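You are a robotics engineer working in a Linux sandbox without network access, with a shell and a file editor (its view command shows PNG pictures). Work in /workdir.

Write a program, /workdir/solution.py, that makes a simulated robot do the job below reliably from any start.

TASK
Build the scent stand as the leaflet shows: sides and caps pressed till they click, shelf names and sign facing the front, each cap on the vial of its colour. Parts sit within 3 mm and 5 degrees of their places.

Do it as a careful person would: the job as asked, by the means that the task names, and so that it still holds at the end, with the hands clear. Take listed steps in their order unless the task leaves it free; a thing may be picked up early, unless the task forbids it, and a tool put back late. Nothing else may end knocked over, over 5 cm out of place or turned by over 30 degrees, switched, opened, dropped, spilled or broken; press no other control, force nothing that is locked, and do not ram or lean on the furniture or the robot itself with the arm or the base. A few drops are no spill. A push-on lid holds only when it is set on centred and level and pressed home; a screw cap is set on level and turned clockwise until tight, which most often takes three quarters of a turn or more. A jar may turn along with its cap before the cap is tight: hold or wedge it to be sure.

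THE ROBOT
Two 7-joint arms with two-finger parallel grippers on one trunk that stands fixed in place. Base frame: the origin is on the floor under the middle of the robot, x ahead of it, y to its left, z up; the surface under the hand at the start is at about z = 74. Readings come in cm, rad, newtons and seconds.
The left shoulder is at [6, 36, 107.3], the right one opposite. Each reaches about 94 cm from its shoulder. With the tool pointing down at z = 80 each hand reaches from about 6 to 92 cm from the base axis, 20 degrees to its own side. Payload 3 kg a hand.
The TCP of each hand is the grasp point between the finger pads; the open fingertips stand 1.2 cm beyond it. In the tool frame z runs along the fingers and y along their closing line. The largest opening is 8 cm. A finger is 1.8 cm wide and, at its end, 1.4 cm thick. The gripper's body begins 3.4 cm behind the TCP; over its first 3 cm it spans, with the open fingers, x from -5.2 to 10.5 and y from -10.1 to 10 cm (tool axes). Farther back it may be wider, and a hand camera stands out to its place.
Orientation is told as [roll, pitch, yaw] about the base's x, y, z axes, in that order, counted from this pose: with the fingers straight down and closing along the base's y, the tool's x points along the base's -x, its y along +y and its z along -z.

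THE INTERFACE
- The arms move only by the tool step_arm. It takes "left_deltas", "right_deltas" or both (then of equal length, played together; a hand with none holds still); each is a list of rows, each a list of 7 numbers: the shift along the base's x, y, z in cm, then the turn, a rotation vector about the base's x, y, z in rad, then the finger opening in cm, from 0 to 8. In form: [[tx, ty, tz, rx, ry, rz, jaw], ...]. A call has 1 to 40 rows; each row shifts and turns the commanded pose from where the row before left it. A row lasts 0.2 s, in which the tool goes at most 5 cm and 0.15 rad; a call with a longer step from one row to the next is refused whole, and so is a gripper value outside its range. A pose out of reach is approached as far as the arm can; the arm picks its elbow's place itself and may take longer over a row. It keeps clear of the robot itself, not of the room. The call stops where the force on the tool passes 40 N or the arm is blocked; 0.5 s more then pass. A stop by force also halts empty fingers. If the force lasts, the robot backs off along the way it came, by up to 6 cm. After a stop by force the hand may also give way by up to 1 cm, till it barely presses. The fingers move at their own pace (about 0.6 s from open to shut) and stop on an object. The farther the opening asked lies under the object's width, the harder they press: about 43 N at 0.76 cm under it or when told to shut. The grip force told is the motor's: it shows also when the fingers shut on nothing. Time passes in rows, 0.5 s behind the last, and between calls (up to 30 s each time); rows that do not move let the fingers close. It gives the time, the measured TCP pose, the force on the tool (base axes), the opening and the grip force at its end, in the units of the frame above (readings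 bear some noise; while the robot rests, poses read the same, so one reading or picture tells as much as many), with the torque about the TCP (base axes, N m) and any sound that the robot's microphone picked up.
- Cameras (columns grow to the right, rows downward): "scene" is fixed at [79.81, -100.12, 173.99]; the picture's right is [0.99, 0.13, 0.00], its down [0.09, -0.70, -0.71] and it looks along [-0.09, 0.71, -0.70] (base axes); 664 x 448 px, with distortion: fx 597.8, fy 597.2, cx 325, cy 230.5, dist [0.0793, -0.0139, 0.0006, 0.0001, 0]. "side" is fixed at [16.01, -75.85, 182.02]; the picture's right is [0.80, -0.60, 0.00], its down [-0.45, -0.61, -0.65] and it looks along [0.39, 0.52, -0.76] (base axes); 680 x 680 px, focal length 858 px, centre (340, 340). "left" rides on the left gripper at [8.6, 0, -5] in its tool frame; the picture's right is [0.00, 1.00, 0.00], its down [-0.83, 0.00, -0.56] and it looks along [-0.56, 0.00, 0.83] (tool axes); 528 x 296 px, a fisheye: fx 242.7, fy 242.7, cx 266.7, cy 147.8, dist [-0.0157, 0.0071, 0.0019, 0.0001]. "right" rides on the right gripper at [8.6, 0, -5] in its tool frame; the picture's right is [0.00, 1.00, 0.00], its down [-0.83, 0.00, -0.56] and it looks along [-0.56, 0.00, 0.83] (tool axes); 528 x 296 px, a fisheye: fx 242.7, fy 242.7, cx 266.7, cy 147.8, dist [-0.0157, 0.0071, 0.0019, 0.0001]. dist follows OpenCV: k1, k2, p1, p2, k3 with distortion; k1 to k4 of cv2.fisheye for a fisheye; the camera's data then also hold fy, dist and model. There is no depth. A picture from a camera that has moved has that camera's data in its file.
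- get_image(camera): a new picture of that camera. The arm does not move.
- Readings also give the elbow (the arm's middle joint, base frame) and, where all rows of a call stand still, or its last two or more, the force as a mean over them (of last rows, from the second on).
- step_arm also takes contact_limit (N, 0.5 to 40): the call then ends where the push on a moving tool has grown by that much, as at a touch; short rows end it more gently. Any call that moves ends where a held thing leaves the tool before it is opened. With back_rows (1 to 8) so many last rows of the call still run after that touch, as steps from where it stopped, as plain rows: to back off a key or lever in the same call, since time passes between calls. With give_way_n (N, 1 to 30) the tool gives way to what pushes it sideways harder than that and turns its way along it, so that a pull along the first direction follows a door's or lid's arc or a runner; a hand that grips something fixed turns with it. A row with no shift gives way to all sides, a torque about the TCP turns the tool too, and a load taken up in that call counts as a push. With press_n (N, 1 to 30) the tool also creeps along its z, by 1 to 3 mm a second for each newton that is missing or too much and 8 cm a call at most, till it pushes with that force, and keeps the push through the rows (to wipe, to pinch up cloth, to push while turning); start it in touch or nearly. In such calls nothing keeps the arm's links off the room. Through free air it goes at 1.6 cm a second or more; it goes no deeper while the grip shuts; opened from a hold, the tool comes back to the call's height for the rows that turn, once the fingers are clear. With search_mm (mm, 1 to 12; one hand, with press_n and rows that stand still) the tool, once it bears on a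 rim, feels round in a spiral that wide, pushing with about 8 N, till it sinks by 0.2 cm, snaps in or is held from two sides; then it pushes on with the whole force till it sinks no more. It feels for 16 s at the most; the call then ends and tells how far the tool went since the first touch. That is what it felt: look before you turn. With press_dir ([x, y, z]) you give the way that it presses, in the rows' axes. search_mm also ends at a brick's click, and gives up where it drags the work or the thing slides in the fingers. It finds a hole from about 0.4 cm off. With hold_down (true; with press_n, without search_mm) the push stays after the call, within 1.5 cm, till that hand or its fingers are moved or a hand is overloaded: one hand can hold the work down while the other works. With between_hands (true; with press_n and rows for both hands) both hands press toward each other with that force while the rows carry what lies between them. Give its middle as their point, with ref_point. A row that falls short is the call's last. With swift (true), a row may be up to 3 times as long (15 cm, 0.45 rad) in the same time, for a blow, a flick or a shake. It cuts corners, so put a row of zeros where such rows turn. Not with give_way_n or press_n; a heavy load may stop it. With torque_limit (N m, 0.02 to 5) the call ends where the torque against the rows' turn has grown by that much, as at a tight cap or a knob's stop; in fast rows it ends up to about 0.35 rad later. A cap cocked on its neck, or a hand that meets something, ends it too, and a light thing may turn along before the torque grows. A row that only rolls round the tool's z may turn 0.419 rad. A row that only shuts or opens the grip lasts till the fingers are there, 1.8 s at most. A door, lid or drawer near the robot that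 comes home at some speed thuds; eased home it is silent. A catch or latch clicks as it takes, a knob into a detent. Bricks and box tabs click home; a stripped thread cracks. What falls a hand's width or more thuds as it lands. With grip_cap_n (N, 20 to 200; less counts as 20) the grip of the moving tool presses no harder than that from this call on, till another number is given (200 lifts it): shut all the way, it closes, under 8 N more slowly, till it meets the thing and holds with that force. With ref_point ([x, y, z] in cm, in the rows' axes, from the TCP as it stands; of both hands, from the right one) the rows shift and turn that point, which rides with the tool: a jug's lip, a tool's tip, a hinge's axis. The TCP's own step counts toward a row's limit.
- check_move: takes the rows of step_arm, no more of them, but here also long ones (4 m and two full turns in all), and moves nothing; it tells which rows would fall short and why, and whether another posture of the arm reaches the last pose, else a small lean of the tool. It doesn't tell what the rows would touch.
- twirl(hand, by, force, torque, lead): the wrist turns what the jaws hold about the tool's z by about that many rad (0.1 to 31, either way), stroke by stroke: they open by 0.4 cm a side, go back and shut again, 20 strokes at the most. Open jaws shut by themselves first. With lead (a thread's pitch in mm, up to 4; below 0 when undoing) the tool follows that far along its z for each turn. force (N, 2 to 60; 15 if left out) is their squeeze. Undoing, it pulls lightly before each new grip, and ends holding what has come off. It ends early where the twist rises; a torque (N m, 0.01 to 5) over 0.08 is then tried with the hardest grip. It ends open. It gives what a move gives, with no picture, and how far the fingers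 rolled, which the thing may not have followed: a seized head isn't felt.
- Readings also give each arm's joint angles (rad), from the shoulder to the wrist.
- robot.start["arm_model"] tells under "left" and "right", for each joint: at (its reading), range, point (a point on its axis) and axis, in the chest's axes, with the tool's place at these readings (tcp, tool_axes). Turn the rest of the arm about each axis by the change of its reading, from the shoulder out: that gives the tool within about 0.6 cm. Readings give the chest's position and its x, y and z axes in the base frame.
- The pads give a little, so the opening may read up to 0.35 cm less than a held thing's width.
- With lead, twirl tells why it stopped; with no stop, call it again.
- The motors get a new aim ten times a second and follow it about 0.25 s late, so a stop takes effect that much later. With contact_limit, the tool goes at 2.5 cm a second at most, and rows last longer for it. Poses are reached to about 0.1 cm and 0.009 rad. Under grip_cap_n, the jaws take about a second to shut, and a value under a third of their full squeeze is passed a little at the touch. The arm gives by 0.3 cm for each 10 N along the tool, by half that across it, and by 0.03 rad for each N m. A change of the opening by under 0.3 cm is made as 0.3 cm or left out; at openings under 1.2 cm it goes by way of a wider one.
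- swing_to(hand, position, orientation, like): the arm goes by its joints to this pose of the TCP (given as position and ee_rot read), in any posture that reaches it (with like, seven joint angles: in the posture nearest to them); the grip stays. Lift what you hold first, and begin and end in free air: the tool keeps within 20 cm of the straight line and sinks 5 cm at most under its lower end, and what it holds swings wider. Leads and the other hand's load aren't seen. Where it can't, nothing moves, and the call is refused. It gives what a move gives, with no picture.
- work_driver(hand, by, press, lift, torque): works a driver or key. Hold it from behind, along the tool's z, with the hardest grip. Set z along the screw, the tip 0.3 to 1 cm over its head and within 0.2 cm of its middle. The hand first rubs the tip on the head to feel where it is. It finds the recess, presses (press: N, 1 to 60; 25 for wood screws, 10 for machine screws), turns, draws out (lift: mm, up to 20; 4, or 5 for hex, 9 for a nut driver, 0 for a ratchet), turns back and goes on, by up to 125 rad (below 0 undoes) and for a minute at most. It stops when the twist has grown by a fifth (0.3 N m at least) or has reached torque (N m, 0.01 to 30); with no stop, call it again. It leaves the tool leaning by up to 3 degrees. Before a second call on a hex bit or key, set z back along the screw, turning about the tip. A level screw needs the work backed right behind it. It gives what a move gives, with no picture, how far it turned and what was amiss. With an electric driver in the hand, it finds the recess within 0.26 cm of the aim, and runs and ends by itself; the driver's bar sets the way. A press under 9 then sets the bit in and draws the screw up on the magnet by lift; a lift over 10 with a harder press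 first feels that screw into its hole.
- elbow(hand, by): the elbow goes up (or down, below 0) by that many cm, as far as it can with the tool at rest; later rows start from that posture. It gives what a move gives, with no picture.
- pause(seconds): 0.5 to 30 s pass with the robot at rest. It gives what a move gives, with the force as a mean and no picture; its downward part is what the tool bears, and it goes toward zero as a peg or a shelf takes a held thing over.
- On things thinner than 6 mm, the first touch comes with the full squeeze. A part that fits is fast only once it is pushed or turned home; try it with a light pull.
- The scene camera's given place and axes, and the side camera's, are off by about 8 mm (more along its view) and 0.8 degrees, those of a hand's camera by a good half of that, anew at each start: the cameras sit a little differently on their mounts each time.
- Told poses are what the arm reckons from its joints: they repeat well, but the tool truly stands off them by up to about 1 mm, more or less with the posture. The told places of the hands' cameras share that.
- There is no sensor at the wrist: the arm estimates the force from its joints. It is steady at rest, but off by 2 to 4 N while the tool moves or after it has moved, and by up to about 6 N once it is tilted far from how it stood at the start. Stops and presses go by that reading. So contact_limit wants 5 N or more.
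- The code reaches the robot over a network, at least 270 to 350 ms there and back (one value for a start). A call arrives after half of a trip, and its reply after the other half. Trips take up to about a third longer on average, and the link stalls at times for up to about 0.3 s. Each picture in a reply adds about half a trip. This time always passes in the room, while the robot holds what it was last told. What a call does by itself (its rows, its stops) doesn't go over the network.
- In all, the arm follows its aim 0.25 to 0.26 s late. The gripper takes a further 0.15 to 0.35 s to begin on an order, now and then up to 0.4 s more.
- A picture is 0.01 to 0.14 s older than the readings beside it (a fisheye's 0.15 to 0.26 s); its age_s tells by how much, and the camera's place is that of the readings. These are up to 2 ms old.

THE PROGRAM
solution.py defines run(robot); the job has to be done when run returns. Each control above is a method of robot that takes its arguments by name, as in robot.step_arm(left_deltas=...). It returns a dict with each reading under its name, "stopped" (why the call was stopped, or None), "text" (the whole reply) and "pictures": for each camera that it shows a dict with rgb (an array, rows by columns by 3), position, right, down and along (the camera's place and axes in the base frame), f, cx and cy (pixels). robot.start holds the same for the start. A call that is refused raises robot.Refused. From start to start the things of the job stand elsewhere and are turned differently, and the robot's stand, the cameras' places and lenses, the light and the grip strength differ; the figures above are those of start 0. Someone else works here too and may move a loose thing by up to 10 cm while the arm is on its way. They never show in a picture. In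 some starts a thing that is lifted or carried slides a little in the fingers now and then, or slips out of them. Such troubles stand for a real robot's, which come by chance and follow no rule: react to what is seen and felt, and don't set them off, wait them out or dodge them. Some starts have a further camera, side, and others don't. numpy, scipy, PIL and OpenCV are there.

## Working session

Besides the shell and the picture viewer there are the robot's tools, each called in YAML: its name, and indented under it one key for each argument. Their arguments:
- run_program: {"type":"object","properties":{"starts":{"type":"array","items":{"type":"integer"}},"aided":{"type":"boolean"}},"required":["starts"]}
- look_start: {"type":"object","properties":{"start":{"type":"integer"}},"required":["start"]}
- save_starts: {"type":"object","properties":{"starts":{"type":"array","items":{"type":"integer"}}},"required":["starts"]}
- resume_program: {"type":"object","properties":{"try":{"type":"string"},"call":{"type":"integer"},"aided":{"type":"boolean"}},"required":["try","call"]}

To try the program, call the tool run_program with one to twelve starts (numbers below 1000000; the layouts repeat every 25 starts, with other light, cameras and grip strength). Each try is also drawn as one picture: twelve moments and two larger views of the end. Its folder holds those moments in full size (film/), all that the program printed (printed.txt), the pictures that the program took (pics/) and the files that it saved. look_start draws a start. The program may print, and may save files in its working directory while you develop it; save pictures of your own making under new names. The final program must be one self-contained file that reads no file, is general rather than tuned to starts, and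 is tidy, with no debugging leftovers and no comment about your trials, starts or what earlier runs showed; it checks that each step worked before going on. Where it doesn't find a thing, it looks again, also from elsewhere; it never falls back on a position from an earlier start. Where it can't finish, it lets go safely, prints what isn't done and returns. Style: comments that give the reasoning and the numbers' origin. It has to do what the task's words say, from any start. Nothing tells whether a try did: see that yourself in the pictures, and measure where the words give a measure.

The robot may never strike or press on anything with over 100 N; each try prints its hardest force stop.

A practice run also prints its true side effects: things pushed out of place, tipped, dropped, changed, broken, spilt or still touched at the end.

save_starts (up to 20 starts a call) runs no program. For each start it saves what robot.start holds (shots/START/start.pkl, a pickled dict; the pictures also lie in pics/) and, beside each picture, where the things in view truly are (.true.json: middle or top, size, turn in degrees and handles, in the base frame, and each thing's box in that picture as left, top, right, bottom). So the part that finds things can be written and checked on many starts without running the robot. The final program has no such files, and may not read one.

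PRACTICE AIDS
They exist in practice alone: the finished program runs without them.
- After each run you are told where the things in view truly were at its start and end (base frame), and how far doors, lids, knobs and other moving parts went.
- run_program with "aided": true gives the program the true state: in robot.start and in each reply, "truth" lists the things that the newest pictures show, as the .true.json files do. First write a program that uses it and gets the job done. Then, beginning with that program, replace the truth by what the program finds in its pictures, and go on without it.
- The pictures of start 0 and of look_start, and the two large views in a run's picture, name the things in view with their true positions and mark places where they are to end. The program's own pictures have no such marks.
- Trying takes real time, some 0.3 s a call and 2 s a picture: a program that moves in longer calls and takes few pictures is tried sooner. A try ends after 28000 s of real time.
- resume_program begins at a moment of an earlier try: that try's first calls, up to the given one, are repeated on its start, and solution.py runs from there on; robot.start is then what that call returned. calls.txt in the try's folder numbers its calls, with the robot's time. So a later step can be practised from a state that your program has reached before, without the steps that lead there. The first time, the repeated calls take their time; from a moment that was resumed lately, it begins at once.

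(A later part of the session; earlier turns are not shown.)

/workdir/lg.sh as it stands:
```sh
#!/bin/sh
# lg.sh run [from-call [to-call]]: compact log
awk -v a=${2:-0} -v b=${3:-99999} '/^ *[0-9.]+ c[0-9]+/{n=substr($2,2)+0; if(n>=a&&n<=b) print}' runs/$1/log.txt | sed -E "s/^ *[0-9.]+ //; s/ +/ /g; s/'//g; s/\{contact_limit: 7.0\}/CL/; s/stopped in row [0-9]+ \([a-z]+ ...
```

resume_program:
  try: "042_start248"
  call: 306

```text
start 248: the program ran to its end; ended at 962 s after 47 calls; force stops 0; side effects: none; picture: runs/043_start248/film.png
truly, at the start (base frame, cm): stand board middle [63.6, -3.1, 74.9], turned -85.0 degrees; brown shelf middle [76.0, 23.4, 74.9], turned 4.0 degrees; orange vial middle [75.5, -29.3, 76.9], turned -100.0 degrees; blue vial middle [66.8, -22.1, 76.9], turned 5.0 degrees; pink shelf middle [81.3, -3.0, 74.9], turned -90.0 degrees; red vial middle [67.0, -39.4, 76.9], turned 10.0 degrees; purple vial middle [85.5, -30.7, 76.9], turned -1.0 degrees; cream shelf middle [65.2, 14.7, 74.9], turned 5.0 degrees; yellow vial middle [68.4, -30.8, 76.9], turned 9.0 degrees; green vial middle [81.1, -21.6, 76.9], turned -2.0 degrees; name board middle [65.1, -17.7, 76.1], turned -178.0 degrees; stepped side middle [62.2, 39.1, 82.5], turned -60.0 degrees; stepped side middle [65.2, 33.9, 82.5], turned -60.0 degrees; orange cap middle [49.2, -31.3, 74.9], turned -83.0 degrees; blue cap middle [50.3, -26.6, 74.9], turned -97.0 degrees; red cap middle [48.9, -17.5, 74.9], turned -62.0 degrees
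truly, at the end (base frame, cm): stand board middle [63.5, -3.1, 74.9], turned -85.0 degrees; brown shelf middle [57.4, -3.7, 78.5], turned -85.0 degrees; orange vial middle [56.9, 0.3, 81.3], turned -57.0 degrees; blue vial middle [57.7, -7.6, 81.3], turned -76.0 degrees; pink shelf middle [62.6, -3.1, 81.5], turned -85.0 degrees; red vial middle [62.2, 0.9, 84.3], turned -156.0 degrees; purple vial middle [85.5, -30.7, 76.9], turned -1.0 degrees; cream shelf middle [67.8, -2.7, 84.5], turned -85.0 degrees; yellow vial middle [68.4, -30.8, 76.9], turned 9.0 degrees; green vial middle [81.1, -21.6, 76.9], turned -2.0 degrees; name board middle [71.3, -2.3, 91.4], turned -85.0 degrees; stepped side middle [64.3, -11.5, 82.7], turned -84.0 degrees; stepped side middle [62.7, 5.4, 82.7], turned -85.0 degrees; orange cap middle [49.2, -31.3, 74.9], turned -83.0 degrees; blue cap middle [50.3, -26.6, 74.9], turned -97.0 degrees; red cap middle [48.9, -17.5, 74.9], turned -62.0 degrees
Stopped: stop.  Not done: purple vial, yellow vial, green vial, orange cap, blue cap, red cap, purple cap, yellow cap, green cap.
```

```bash
cd /workdir && rm -f faults.txt; W=170 ./lg.sh 043_start248 306 400 | grep -v " relax\| held \| fit " | head -24; echo; W=170 ./lg.sh 042_start250 140 445 | grep -v " relax\| held \| fit \| [lr] \| checks\| marks\| recover\| review" | head -70
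```

```text
c306 take red vial right 1.00 h-87 l-0 > h5 l1 grip[0 .0 3.6][62 1 81]
c310 r CL [67.07 -39.31 77.66] F [.3 -.8 .4] open 4.31 
c311 r [67.06 -39.30 77.66] F [.7 -.8 0] open 2.98 
c313 r [67.01 -39.32 80.18] F [1.0 -1.0 -2.5] open 1.77 
c314 r CL [67.07 -39.31 80.17] F [.9 -1.3 -2.6] open 1.77 TOUCH
c315 r [67.07 -39.31 80.17] F [.9 -1.2 -2.6] open 4.28 
c316 !! take the red vial has shifted in the fingers
c316 recover
c319 review 
c327 seek red vial 
c327 search red vial .71 [67.1 -39.4 76.9] up[0 .0 1.0] views [321, 323, 325, 327]
c333 search red vial .73 [67.0 -39.3 76.9] up[0 0 1.0] views [325, 327, 329, 331, 333]
c333 checks green cap .90/.05, yellow cap .91/.04, purple cap .89/.05, blue cap .89/.05, orange cap .89/.03, yellow vial .80/.03, purple vial .76/.03
c333 take red vial right 1.00 h160 l5 > h-10 l6 grip[0 0 3.6][62 1 81]
c335 r {hand: right, by: np.float64(32.663162737248825)} [67.13 -39.31 84.96] F [0 -1.6 -.3] open 4.28 
c338 r CL [67.02 -39.35 77.61] F [.3 -.9 .7] open 4.28 
c339 r [67.02 -39.35 77.64] F [.3 -1.0 .7] open 2.94 
c341 insert right 1.00 h160 l5 > h-10 l6 grip[0 0 3.6][62 1 81]
c345 r CL [62.19 .87 84.99] F [1.1 -.2 4.6] open 2.94 
c346 r {P8, gw2} [62.21 .88 84.99] F [.3 -.9 8.3] open 2.94 
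c347 r [62.19 .88 84.98] F [1.3 .1 2.2] open 4.34 
c350 accept red vial
c350 Traceback (most recent call last):
c350 leave

c140 accept pink shelf
c142 take cream shelf left .80 h-91 l20 > h180 l20 grip[0 .3 2.4][45 -5 74]
c152 !! take the cream shelf slipped out of the fingers
c164 seek cream shelf 
c164 search cream shelf .73 [72.7 8.0 74.9] up[0 0 1.0] views [157, 160, 162, 164]
c173 search cream shelf .68 [72.7 8.1 74.9] up[0 0 1.0] views [162, 164, 167, 170, 173]
c177 take cream shelf left .91 h-94 l20 > h180 l20 grip[0 .3 2.4][45 -5 74]
c185 set_down left .91 h-94 l20 > h180 l20 grip[0 .3 2.4][45 -5 74]
c193 take cream shelf right .90 h90 l-5 > h91 l-5 grip[-.1 0 1.6][73 -8 84]
c201 insert right .90 h90 l-5 > h91 l-5 grip[-.1 0 1.6][73 -8 84]
c204 !! insert the cream shelf slipped out of the fingers
c216 seek cream shelf 
c216 search cream shelf .54 [44.8 -4.9 74.9] up[0 0 1.0] views [209, 211, 213, 216]
c223 search cream shelf .65 [44.8 -4.9 74.9] up[0 .0 1.0] views [213, 216, 218, 221, 223]
c223 take cream shelf right 1.00 h87 l-10 > h91 l-10 grip[3.3 0 1.6][73 -8 84]
c230 insert right 1.00 h87 l-10 > h91 l-10 grip[3.3 0 1.6][73 -8 84]
c233 !! insert the cream shelf slipped out of the fingers
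c244 seek cream shelf 
c244 search cream shelf .67 [46.7 -5.0 74.9] up[0 0 1.0] views [238, 240, 242, 244]
c252 search cream shelf .64 [46.7 -5.0 74.9] up[0 0 1.0] views [242, 244, 247, 250, 252]
c252 take cream shelf right 1.00 h86 l-15 > h91 l-15 grip[3.2 0 1.6][73 -8 84]
c259 insert right 1.00 h86 l-15 > h91 l-15 grip[3.2 0 1.6][73 -8 84]
c262 !! insert the cream shelf slipped out of the fingers
c274 seek cream shelf 
c274 search cream shelf .53 [46.7 -5.4 74.9] up[0 .0 1.0] views [267, 269, 271, 274]
c281 search cream shelf .67 [46.7 -5.4 74.9] up[0 0 1.0] views [271, 274, 277, 279, 281]
c281 take cream shelf right 1.00 h85 l-10 > h91 l-10 grip[-.1 0 1.6][73 -8 84]
c289 insert right 1.00 h85 l-10 > h91 l-10 grip[-.1 0 1.6][73 -8 84]
c298 accept cream shelf
c300 take sign right .47 h-5 l-5 > h91 l-5 grip[-3.0 0 2.4][77 -8 89]
c307 insert right .47 h-5 l-5 > h91 l-5 grip[-3.0 0 2.4][77 -8 89]
c316 accept sign
c318 take orange vial right 1.00 h13 l10 > h-14 l10 grip[-.1 0 4.0][63 -4 78]
c325 insert right 1.00 h13 l10 > h-14 l10 grip[-.1 0 4.0][63 -4 78]
c328 !! insert the orange vial slipped out of the fingers
c339 seek orange vial 
c339 search orange vial .72 [85.5 -38.8 75.5] up[0 -1.0 0] views [333, 335, 337, 339]
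c345 search orange vial .76 [85.5 -38.7 75.5] up[0 -1.0 0] views [337, 339, 341, 343, 345]
c345 take orange vial right .60 h-67 l15 > h-37 l-7 grip[-.2 0 1.1][48 -2 115]
c352 hand_over right .60 h-67 l15 > h-37 l-7 grip[-.2 0 1.1][48 -2 115]
c360 put_away 
c360 set_down left 1.00 h-121 l45 > h-150 l-20 grip[-.2 .2 4.3][45 -15 74]
c368 !! set_down the orange vial did not stay where it was left
c380 seek orange vial 
c380 search orange vial .79 [44.3 -14.7 76.9] up[0 0 1.0] views [373, 375, 377, 380]
c388 search orange vial .77 [44.2 -14.7 76.9] up[0 0 1.0] views [377, 380, 383, 386, 388]
c388 take orange vial left 1.00 h23 l-5 > h1 l-5 grip[0 .0 3.6][63 -4 78]
c395 insert left 1.00 h23 l-5 > h1 l-5 grip[0 .0 3.6][63 -4 78]
c404 accept orange vial
c404 take blue vial right 1.00 h-57 l-5 > h16 l-5 grip[0 .0 3.6][63 -12 78]
c412 insert right 1.00 h-57 l-5 > h16 l-5 grip[0 .0 3.6][63 -12 78]
c421 accept blue vial
c421 take red vial right 1.00 h-75 l0 > h-14 l0 grip[0 .0 3.6][68 -4 81]
c428 insert right 1.00 h-75 l0 > h-14 l0 grip[0 .0 3.6][68 -4 81]
c434 !! insert the red vial did not go in
c436 put_away 
c436 set_down right .89 h-13 l0 > h-135 l0 grip[0 0 3.9][48 -2 74]
```

```bash
cd /workdir && W=170 ./lg.sh 042_start250 421 437 | grep -v " relax" | head -18; echo; W=170 ./lg.sh 042_start249 84 150 | grep -v " relax\| checks\| marks\| recover\| review" | head -48
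```

```text
c421 fit 421 board+ [-.01 0 .05] [0 -.1 -.2] s.74/.69 n642
c421 fit 421 blue vial [-.20 -.02 .15] [-.4 .6 0] s.91/.85 n34
c421 accept blue vial
c421 take red vial right 1.00 h-75 l0 > h-14 l0 grip[0 .0 3.6][68 -4 81]
c423 fit 423 red vial [.06 -.03 .03] [0 0 0] s.70/.64 n46
c425 r CL [73.86 -41.75 77.60] F [.7 1.7 .5] open 4.28 
c426 r [73.87 -41.75 77.63] F [.5 1.3 0] open 3.0 
c428 held 428 red vial [0 0 0] [0 0 0] s.63
c428 insert right 1.00 h-75 l0 > h-14 l0 grip[0 .0 3.6][68 -4 81]
c430 held 430 red vial [0 0 0] [0 0 0] s.70
c430 fit 430 board+ [.01 .03 -.04] [-.1 .1 .1] s.75/.69 n747
c430 fit 430 pink shelf [.01 .02 .01] [0 0 .2] s.80/.70 n279
c432 r CL [68.10 -3.86 86.74] F [-.1 .1 -2.4] open 2.83 TOUCH
c433 r {P8, gw2} [68.10 -3.86 86.74] F [-1.0 -.7 7.1] open 2.83 
c434 r {P10, search_mm: 4} [68.06 -4.54 86.73] F [1.8 11.7 4.4] open 2.8 went since the first touch: [-.03, -.7, -.01]
c434 !! insert the red vial did not go in
c434 recover
c436 put_away 

c84 held 84 right side [.05 .03 -.04] [-.1 -2.1 -.2] s.84
c84 insert left 1.00 h-22 l5 > h8 l5 grip[0 7.8 12.4][63 -1 76]
c86 held 86 right side [0 0 0] [0 0 0] s.90
c86 fit 86 board+ [-.12 -.11 0] [0 -.1 .2] s.95/.94 n204
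c88 l CL [71.24 -.34 88.64] F [.3 .7 .7] open 1.18 TOUCH
c89 l {P8, gw2} [71.37 -.32 88.39] F [2.0 .3 5.0] open 1.18 
c90 l {P30, gw2} [71.58 -.50 88.21] F [.1 .9 29.7] open 1.18 
c91 l [71.64 -.47 88.21] F [.1 .6 1.1] open 2.52 
c94 fit 94 board+ [.01 .06 .03] [-.1 0 -.1] s.88/.86 n292
c94 fit 94 right side [.19 .18 .10] [-.5 1.5 -.8] s.81/.57 n81
c94 push_home right side
c97 fit 97 right side [-.01 .03 .04] [0 0 -.1] s.86/.60 n81
c99 r CL [62.52 -1.58 83.90] F [.7 .2 2.6] open 0 TOUCH
c100 r {P30, gw2} [62.64 -1.50 83.85] F [-.7 -.7 30.9] open 0 
c108 !! push_home the right side has jammed
c119 fit 119 board+ [-.03 -.03 -.05] [0 0 .0] s.83/.76 n1529
c119 seek right side 
c119 search right side .69 [63.4 -1.5 83.3] up[0 -.1 1.0] views [113, 115, 117, 119]
c127 search right side .73 [63.5 -1.5 83.3] up[0 -.1 1.0] views [117, 119, 121, 124, 127]
c127 take right side left .60 h8 l25 > h9 l30 grip[0 2.7 6.8][63 -2 76]
c130 fit 130 right side [.06 .04 .03] [0 0 .0] s.82/.81 n125
c132 l CL [66.19 -1.10 82.98] F [-1.3 .5 1.3] open 2.55 
c133 l [66.20 -1.08 83.00] F [-1.1 .6 1.3] open 1.18 
c135 held 135 right side [0 0 0] [0 .0 0] s.83
c135 insert left .60 h8 l25 > h9 l30 grip[0 2.7 6.8][63 -2 76]
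c137 held 137 right side [0 0 0] [0 0 0] s.84
c137 fit 137 board+ [.08 .07 .02] [0 0 .2] s.92/.90 n210
c139 l CL [66.19 -1.03 82.63] F [-.2 .4 2.9] open 1.18 
c140 l {P8, gw2} [66.20 -1.06 82.62] F [-1.0 .7 5.9] open 1.18 
c141 l {P30, gw2} [66.13 -1.08 82.55] F [-1.4 1.6 29.2] open 1.18 heard: snap
c142 l [66.09 -1.09 82.54] F [-1.4 -.8 .7] open 2.52 
c145 fit 145 board+ [-.13 -.05 .01] [0 0 -.2] s.90/.92 n330
c145 fit 145 right side [-.10 -.04 -.01] [0 .1 -.1] s.85/.74 n123
c145 take brown shelf left 1.00 h-3 l-5 > h-82 l-5 grip[0 .0 1.4][56 6 78]
c147 l {hand: left, by: np.float64(32.66032914714731)} [67.39 31.78 82.21] F [-.5 1.0 1.5] open 6.1 
c148 fit 148 brown shelf [-.05 -.08 -.01] [0 -.1 .1] s.89/.84 n202
c150 l CL [67.33 31.77 75.46] F [.1 -.2 .9] open 6.1 
```

```bash
cd /workdir && ls && ls faults.txt script.py resume.txt 2>&1; cat build.sh; wc -l src/*.py solution.py; ls runs | tail -30
```

```text
__pycache__
build.sh
ev.sh
exp
lg.sh
mont.py
par.sh
pics
resume.txt
runs
shots
solution.py
src
start0
sumry.sh
truth.py
up.py
v
ls: cannot access 'faults.txt': No such file or directory
ls: cannot access 'script.py': No such file or directory
resume.txt
#!/bin/sh
cd /workdir; if [ "$1" = final ]; then cat src/*.py > solution.py; else cat src/*.py exp/trace.py > solution.py; fi; python -m py_compile solution.py && wc -l solution.py; python exp/lint.py
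   129 src/10_geometry.py
   298 src/20_parts.py
   137 src/25_gripper.py
   285 src/30_sight.py
   316 src/35_finder.py
   245 src/50_arm.py
   334 src/60_planner.py
   266 src/70_scene.py
   417 src/80_job.py
  2569 solution.py
  4996 total
038_start225
038_start226
038_start227
038_start228
038_start229
038_start230
038_start231
039_start227
040_start222
041_start232
041_start233
041_start234
041_start235
041_start236
041_start237
041_start238
041_start239
041_start240
041_start241
042_start242
042_start243
042_start244
042_start245
042_start246
042_start247
042_start248
042_start249
042_start250
042_start251
043_start248
```

```bash
cd /workdir && cat exp/trace.py && cat resume.txt && ./build.sh && cat sumry.sh
```

```text
# ======================= development tracing (not part of the final program) =======================
import pickle, time, traceback, re, os
_log=open('log.txt','w',buffering=1); _S={'job':None,'n':0,'calls':0,'troubles':[]}
_FAULTS=eval(open('/workdir/faults.txt').read()) if os.path.exists('/workdir/faults.txt') else {}
def _say(*a):
    t=_S["job"].link.readings.get("t",0) if _S["job"] else 0
    print('%6.1f c%d'%(t,_S['calls']),*a,file=_log)
def _f(x,n=2): return '['+' '.join('%.*f'%(n,v) for v in np.ravel(x))+']'
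def _hl(T): return 'h%.0f l%.0f'%(heading_of(np.cross(T[:3,1],UP)),np.degrees(np.arcsin(np.clip(-T[2,0],-1,1))))
_call=Link.call
def _tcall(self,control,**a):
    _S['calls']+=1; side='left' if 'left_deltas' in a or a.get('hand')=='left' else 'right'
    try: r=_call(self,control,**a)
    except Trouble as e: _say('    REFUSED',control,str(e)[:200]); raise
    opts={k:v for k,v in a.items() if 'deltas' not in k and k not in('press_dir','position','orientation','like')}; heard=re.findall(r'heard:[^\n]*',r['text']); rows=np.array(a.get(side+'_deltas',[[0]*7]))
    q=r[side+'_joint angles']; odd=abs(q[4])>1.9 or q[5]<-0.1 or 'short' in r['text']
    _S.setdefault('joints',[]).append((_S['calls'],side,r[side+'_position'],r[side+'_ee_rot'],q,r[side+'_elbow']))
    if opts or r['stopped'] or heard or odd or not rows[:,:6].any():
        _say('    ',side[0],opts or '',_f(r[side+'_position']),'F',_f(r[side+'_contact_force'],1),'open',r[side+'_opening'],(r['stopped'] or '').replace('the force on the tool','F').split(';')[0][:110],*heard,*re.findall(r'went since[^\n]*',r['text']),*(['Q'+_f(q)]+re.findall(r'[^\n]*short[^\n]*',r['text']))*odd)
    return r
Link.call=_tcall
def _overlay(v,things,scale=2):
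    im=cv2.resize(v.rgb*(0.6+0.4*v.usable[...,None]).astype(np.float32),None,fx=scale,fy=scale,interpolation=cv2.INTER_CUBIC)
    P,N,I=v.edge_samples(things)
    if len(P):
        off,w=v.edge_offsets(P,N,2.5)
        for u,o,ww in zip((v.project(P)+.5)*scale-.5,off,w): cv2.circle(im,(int(round(u[0])),int(round(u[1]))),1,(0,255,0) if abs(o)<1 and ww>.1 else (255,0,255),-1)
    return np.ascontiguousarray(np.clip(im,0,255).astype(np.uint8)[:,:,::-1])
_look=Scene.look
def _tlook(self,arm):
    _S['calls']+=1; robot=self.link.robot
    class Spy:
        def get_image(s,**k): r=robot.get_image(**k); _S['truth']=r.get('truth'); return r
    self.link.robot=Spy()
    try: v=_look(self,arm)
    finally: self.link.robot=robot
    v.number=_S['calls']
    _S.setdefault('looks',{})[v.number]=dict(side=arm.side,tool=v.tool,aim=arm.aim,opening=arm.reading('opening'),mount=arm.told_mount@arm.mount,poses={t.name:t.pose.copy() for t in self.things()},mounted=[t.name for t in self.stand],load=arm.load and arm.load.name,hold=arm.hold,truth=_S['truth'])
    return v
Scene.look=_tlook
_fit=fit
def fit(views,bodies,things,reaches,calibrate=False):
    _fit(views,bodies,things,reaches,calibrate)
    if not calibrate and views and not _S.get('quiet'):
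        v=views[-1]; _say('   fit',v.number,*['%s%s %s %s s%.2f/%.2f n%d'%(b.things[0].name,'+'*(len(b.things)>1),_f(b.moved[:3]),_f(np.degrees(b.moved[3:]),1),b.support,b.weakest,b.samples) for b in bodies])
        cv2.imwrite('fit%03d.jpg'%v.number,_overlay(v,things),[1,88])
def _quietly(f,*a,**k):
    was=_S.get('quiet'); _S['quiet']=True
    try: return f(*a,**k)
    finally: _S['quiet']=was
def _traced_search(f):
    def g(thing,views,*a,**k):
        finds=_quietly(f,thing,views,*a,**k); q,P=best_of(finds)
        if not _S.get('quiet') and (q<.5 or _S['job'].planner): _say('  search',thing.name,'%.2f'%q,P is not None and _f(thing.at(P).middle,1)+' up'+_f(P[2,:3],1),'views',[v.number for v in views][-6:])
        return finds
    return g
search=_traced_search(search); search_fallen=_traced_search(search_fallen)
_quality=quality
def quality(thing,*a):
    P=thing.pose; q=_quietly(_quality,thing,*a)
    if not _S.get('quiet'): _S.setdefault('checks',[]).append('%s %.2f/%.2f'%(thing.name,q,thing.gap_to(P)))
    return q
_hp=held_pose
def held_pose(thing,view,things):
    P0=thing.pose; P,s=_quietly(_hp,thing,view,things)
    M=inverse(view.tool)@P@inverse(P0)@view.tool
    _say('   held',view.number,thing.name,_f(M[:3,3]),_f(np.degrees(turn_between(np.eye(4),M)),1),'s%.2f'%s)
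    cv2.imwrite('held%03d.jpg'%view.number,_overlay(view,[t for t in things if t is not thing]+[thing.at(P)]),[1,88])
    return P,s
_mc=mark_evidence
def mark_evidence(thing,*a):
    r=_mc(thing,*a); _S.setdefault('mc',{}).setdefault(thing.name,[]).append('%.1f'%r); return r
def _wrap(cls,name):
    f=getattr(cls,name)
    def g(self,*a,**k):
        d=[x.name if isinstance(x,Thing) else '%s %.2f %s > %s grip%s%s'%(x.arm.side,x.score,_hl(x.pick),_hl(x.place),_f(x.grip.tool[:3,3],1),_f(x.goal[:3,3],0)) if isinstance(x,Plan) else '' for x in a]
        _say(name,*d); mc=_S['mc']={}
        try: return f(self,*a,**k)
        except Trouble as e:
            if not getattr(e,'said',0): e.said=1; _say('!!',name,e); _S['troubles'].append('c%d %s: %s'%(_S['calls'],name,str(e)[-50:]))
            raise
        finally:
            if _S.get('checks'): _say('  checks',', '.join(_S.pop('checks')))
            if mc and name in('survey','seek','accept'): _say('  marks',mc)
            if name=='survey': _say([_f(as_values(a.mount),3) for a in self.arms]); _say({t.name:_f(t.middle[:2],1)+'%.0f'%heading_of(t.pose[:3,0]) for t in self.things()})
    setattr(cls,name,g)
for _n in 'survey take set_down insert accept seek push_home hand_over review recover put_away clear_around drag leave'.split(): _wrap(Job,_n)
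_fly=Scene.fly
def _tfly(self,arm,goal):
    if 'random' in _FAULTS and 'drops' not in _FAULTS:
        r=np.random.default_rng([int(_S['key']*100),_FAULTS.get('seed',0)]); _FAULTS['drops']={p.name:[(0,.3)]*int(r.random()<_FAULTS['random'].get(p.kind,0)) for p in self.parts}
    drops=_FAULTS.get('drops',{}); near_home=arm.load and np.linalg.norm((goal@arm.hold-arm.load.home)[:2,3])<1.5
    if arm.load and drops.get(arm.load.name) and (near_home or drops[arm.load.name][0][1]<.5):  # practice only: let the part fall, to try the recovery
        rng=np.random.default_rng([int(_S['key']*100),_S['calls']]); f=rng.uniform(*drops[arm.load.name].pop(0))
        load=np.vstack([apply(shifted(arm.hold,sag*UP),arm.load.shape.skin) for sag in (0,1.5)]); way=self.planner.route(arm,goal,self.things(*self.loads),load)
        rows,poses=arm.rows_to(way,.35); k=min(len(poses),1+int(f*len(poses))); T=poses[k-1]
        self.move(arm,*poses[2:k-1:3],pose(T[:3,3]+rng.normal(size=3)*(.5,.5,0),turn(rng.normal(size=3)*.05)@T[:3,:3]),pace=.7); _say('  FAULT',arm.load.name,'%.2f'%f,_f(arm.load.middle,1))
        arm.set_jaw(min(8,arm.grip.width+1.2)); arm.go(shifted(arm.aim,5*UP),pace=.5); arm.load.pose=arm.load.pose; arm.set_jaw(0); arm.check_load()
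    return _fly(self,arm,goal)
Scene.fly=_tfly
def _state(j): return dict(things=[(t.pose,t.mounted,t.pushes) for t in [j.board,j.rack]+j.parts],room=vars(j.room),arms=[(a.mount,a.aim,a.jaw,a.strained) for a in j.arms],start=_S['start'],calls=_S['calls'])
_advance=Job.advance
def _tadvance(self,*a):
    if self.undone[0].name==_FAULTS.get('stop'): raise SystemError('stop')
    if not any(self.loads): pickle.dump(_state(self),open('ck%03d.pkl'%_S['calls'],'wb'))
    return _advance(self,*a)
Job.advance=_tadvance
_init=Job.__init__
class _Proxy:
    def __init__(s,robot,start): s._r=robot; s.start=start
    def __getattr__(s,k): return getattr(s._r,k)
def _tinit(self,robot):
    _S['job']=None; ck=None
    if 'arm_model' not in robot.start or robot.start['t']>0: ck=pickle.load(open(open('/workdir/resume.txt').read().strip(),'rb'))
    _S['start']=ck['start'] if ck else {**robot.start,'pictures':{k:{a:b for a,b in p.items() if a!='rgb'} for k,p in robot.start['pictures'].items()}}
    _S['key']=round(_S['start']['left_position'][0],1); _say('key',_S['key'])
    _init(self,_Proxy(robot,_S['start']) if ck else robot); _S['job']=self
    if ck:
        _S['calls']=ck['calls']; self.room=Room.__new__(Room); vars(self.room).update(ck['room']); self.planner=Planner(self.arms,self.room,self.shunned); self.prepare=lambda:None
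        self.link.readings=robot.start if 'left_position' in robot.start else robot.pause(seconds=0.5)
        for t,st in zip([self.board,self.rack]+self.parts,ck['things']): t.pose,t.mounted,t.pushes=st
        for a,st in zip(self.arms,ck['arms']): a.mount,a.aim,a.jaw,a.strained=st
Job.__init__=_tinit
if os.path.exists('/workdir/script.py'): exec(open('/workdir/script.py').read())
def _tb(name):
    f=getattr(Job,name)
    def g(self):
        try: return f(self)
        except Trouble: raise
        except Exception: _say(traceback.format_exc()); raise
    setattr(Job,name,g)
_tb('prepare'); _tb('build')
_run=run
def run(robot):
    t0=time.time()
    try: _run(robot)
    except Exception: _say(traceback.format_exc()); print(traceback.format_exc().strip().split('\n')[-1][-80:])
    finally:
        j=_S['job']; pickle.dump(dict(looks=_S.get('looks'),joints=_S.get('joints'),clutter=j.room and j.room.clutter,inland=j.room and j.room.inland),open('looks.pkl','wb'))
        _say('real %.0f s'%(time.time()-t0),'mounted',sum(p.mounted for p in j.parts),_S['troubles'])
/workdir/runs/042_start248/ck306.pkl
2569 solution.py
UNDEFINED {'default_rng', 'uniform', 'choice', 'gumbel', 'permutation'}
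#!/bin/sh
for d in runs/$1_start*; do echo "== ${d#runs/} snaps $(grep -c 'heard: .*snap' $d/log.txt) thuds $(grep -c 'heard: .*thud' $d/log.txt) pushes $(grep -c ' push_home ' $d/log.txt | tr -d '\n') stagings $(grep -cE 'c[0-9]+ set_down' $d/log.txt) handovers $(grep -cE 'c[0-9]+ hand_over' $d/log.txt) $(grep -oE 'real [0-9]+ s mounted [0-9]+' $d/log.txt)"; grep -E "!!|REFUSED|Error|F passed|40 N" $d/log.txt | sed -E 's/^ *[0-9.]+ /   /; s/ +/ /g' | cut -c1-${W:-130}; done
```

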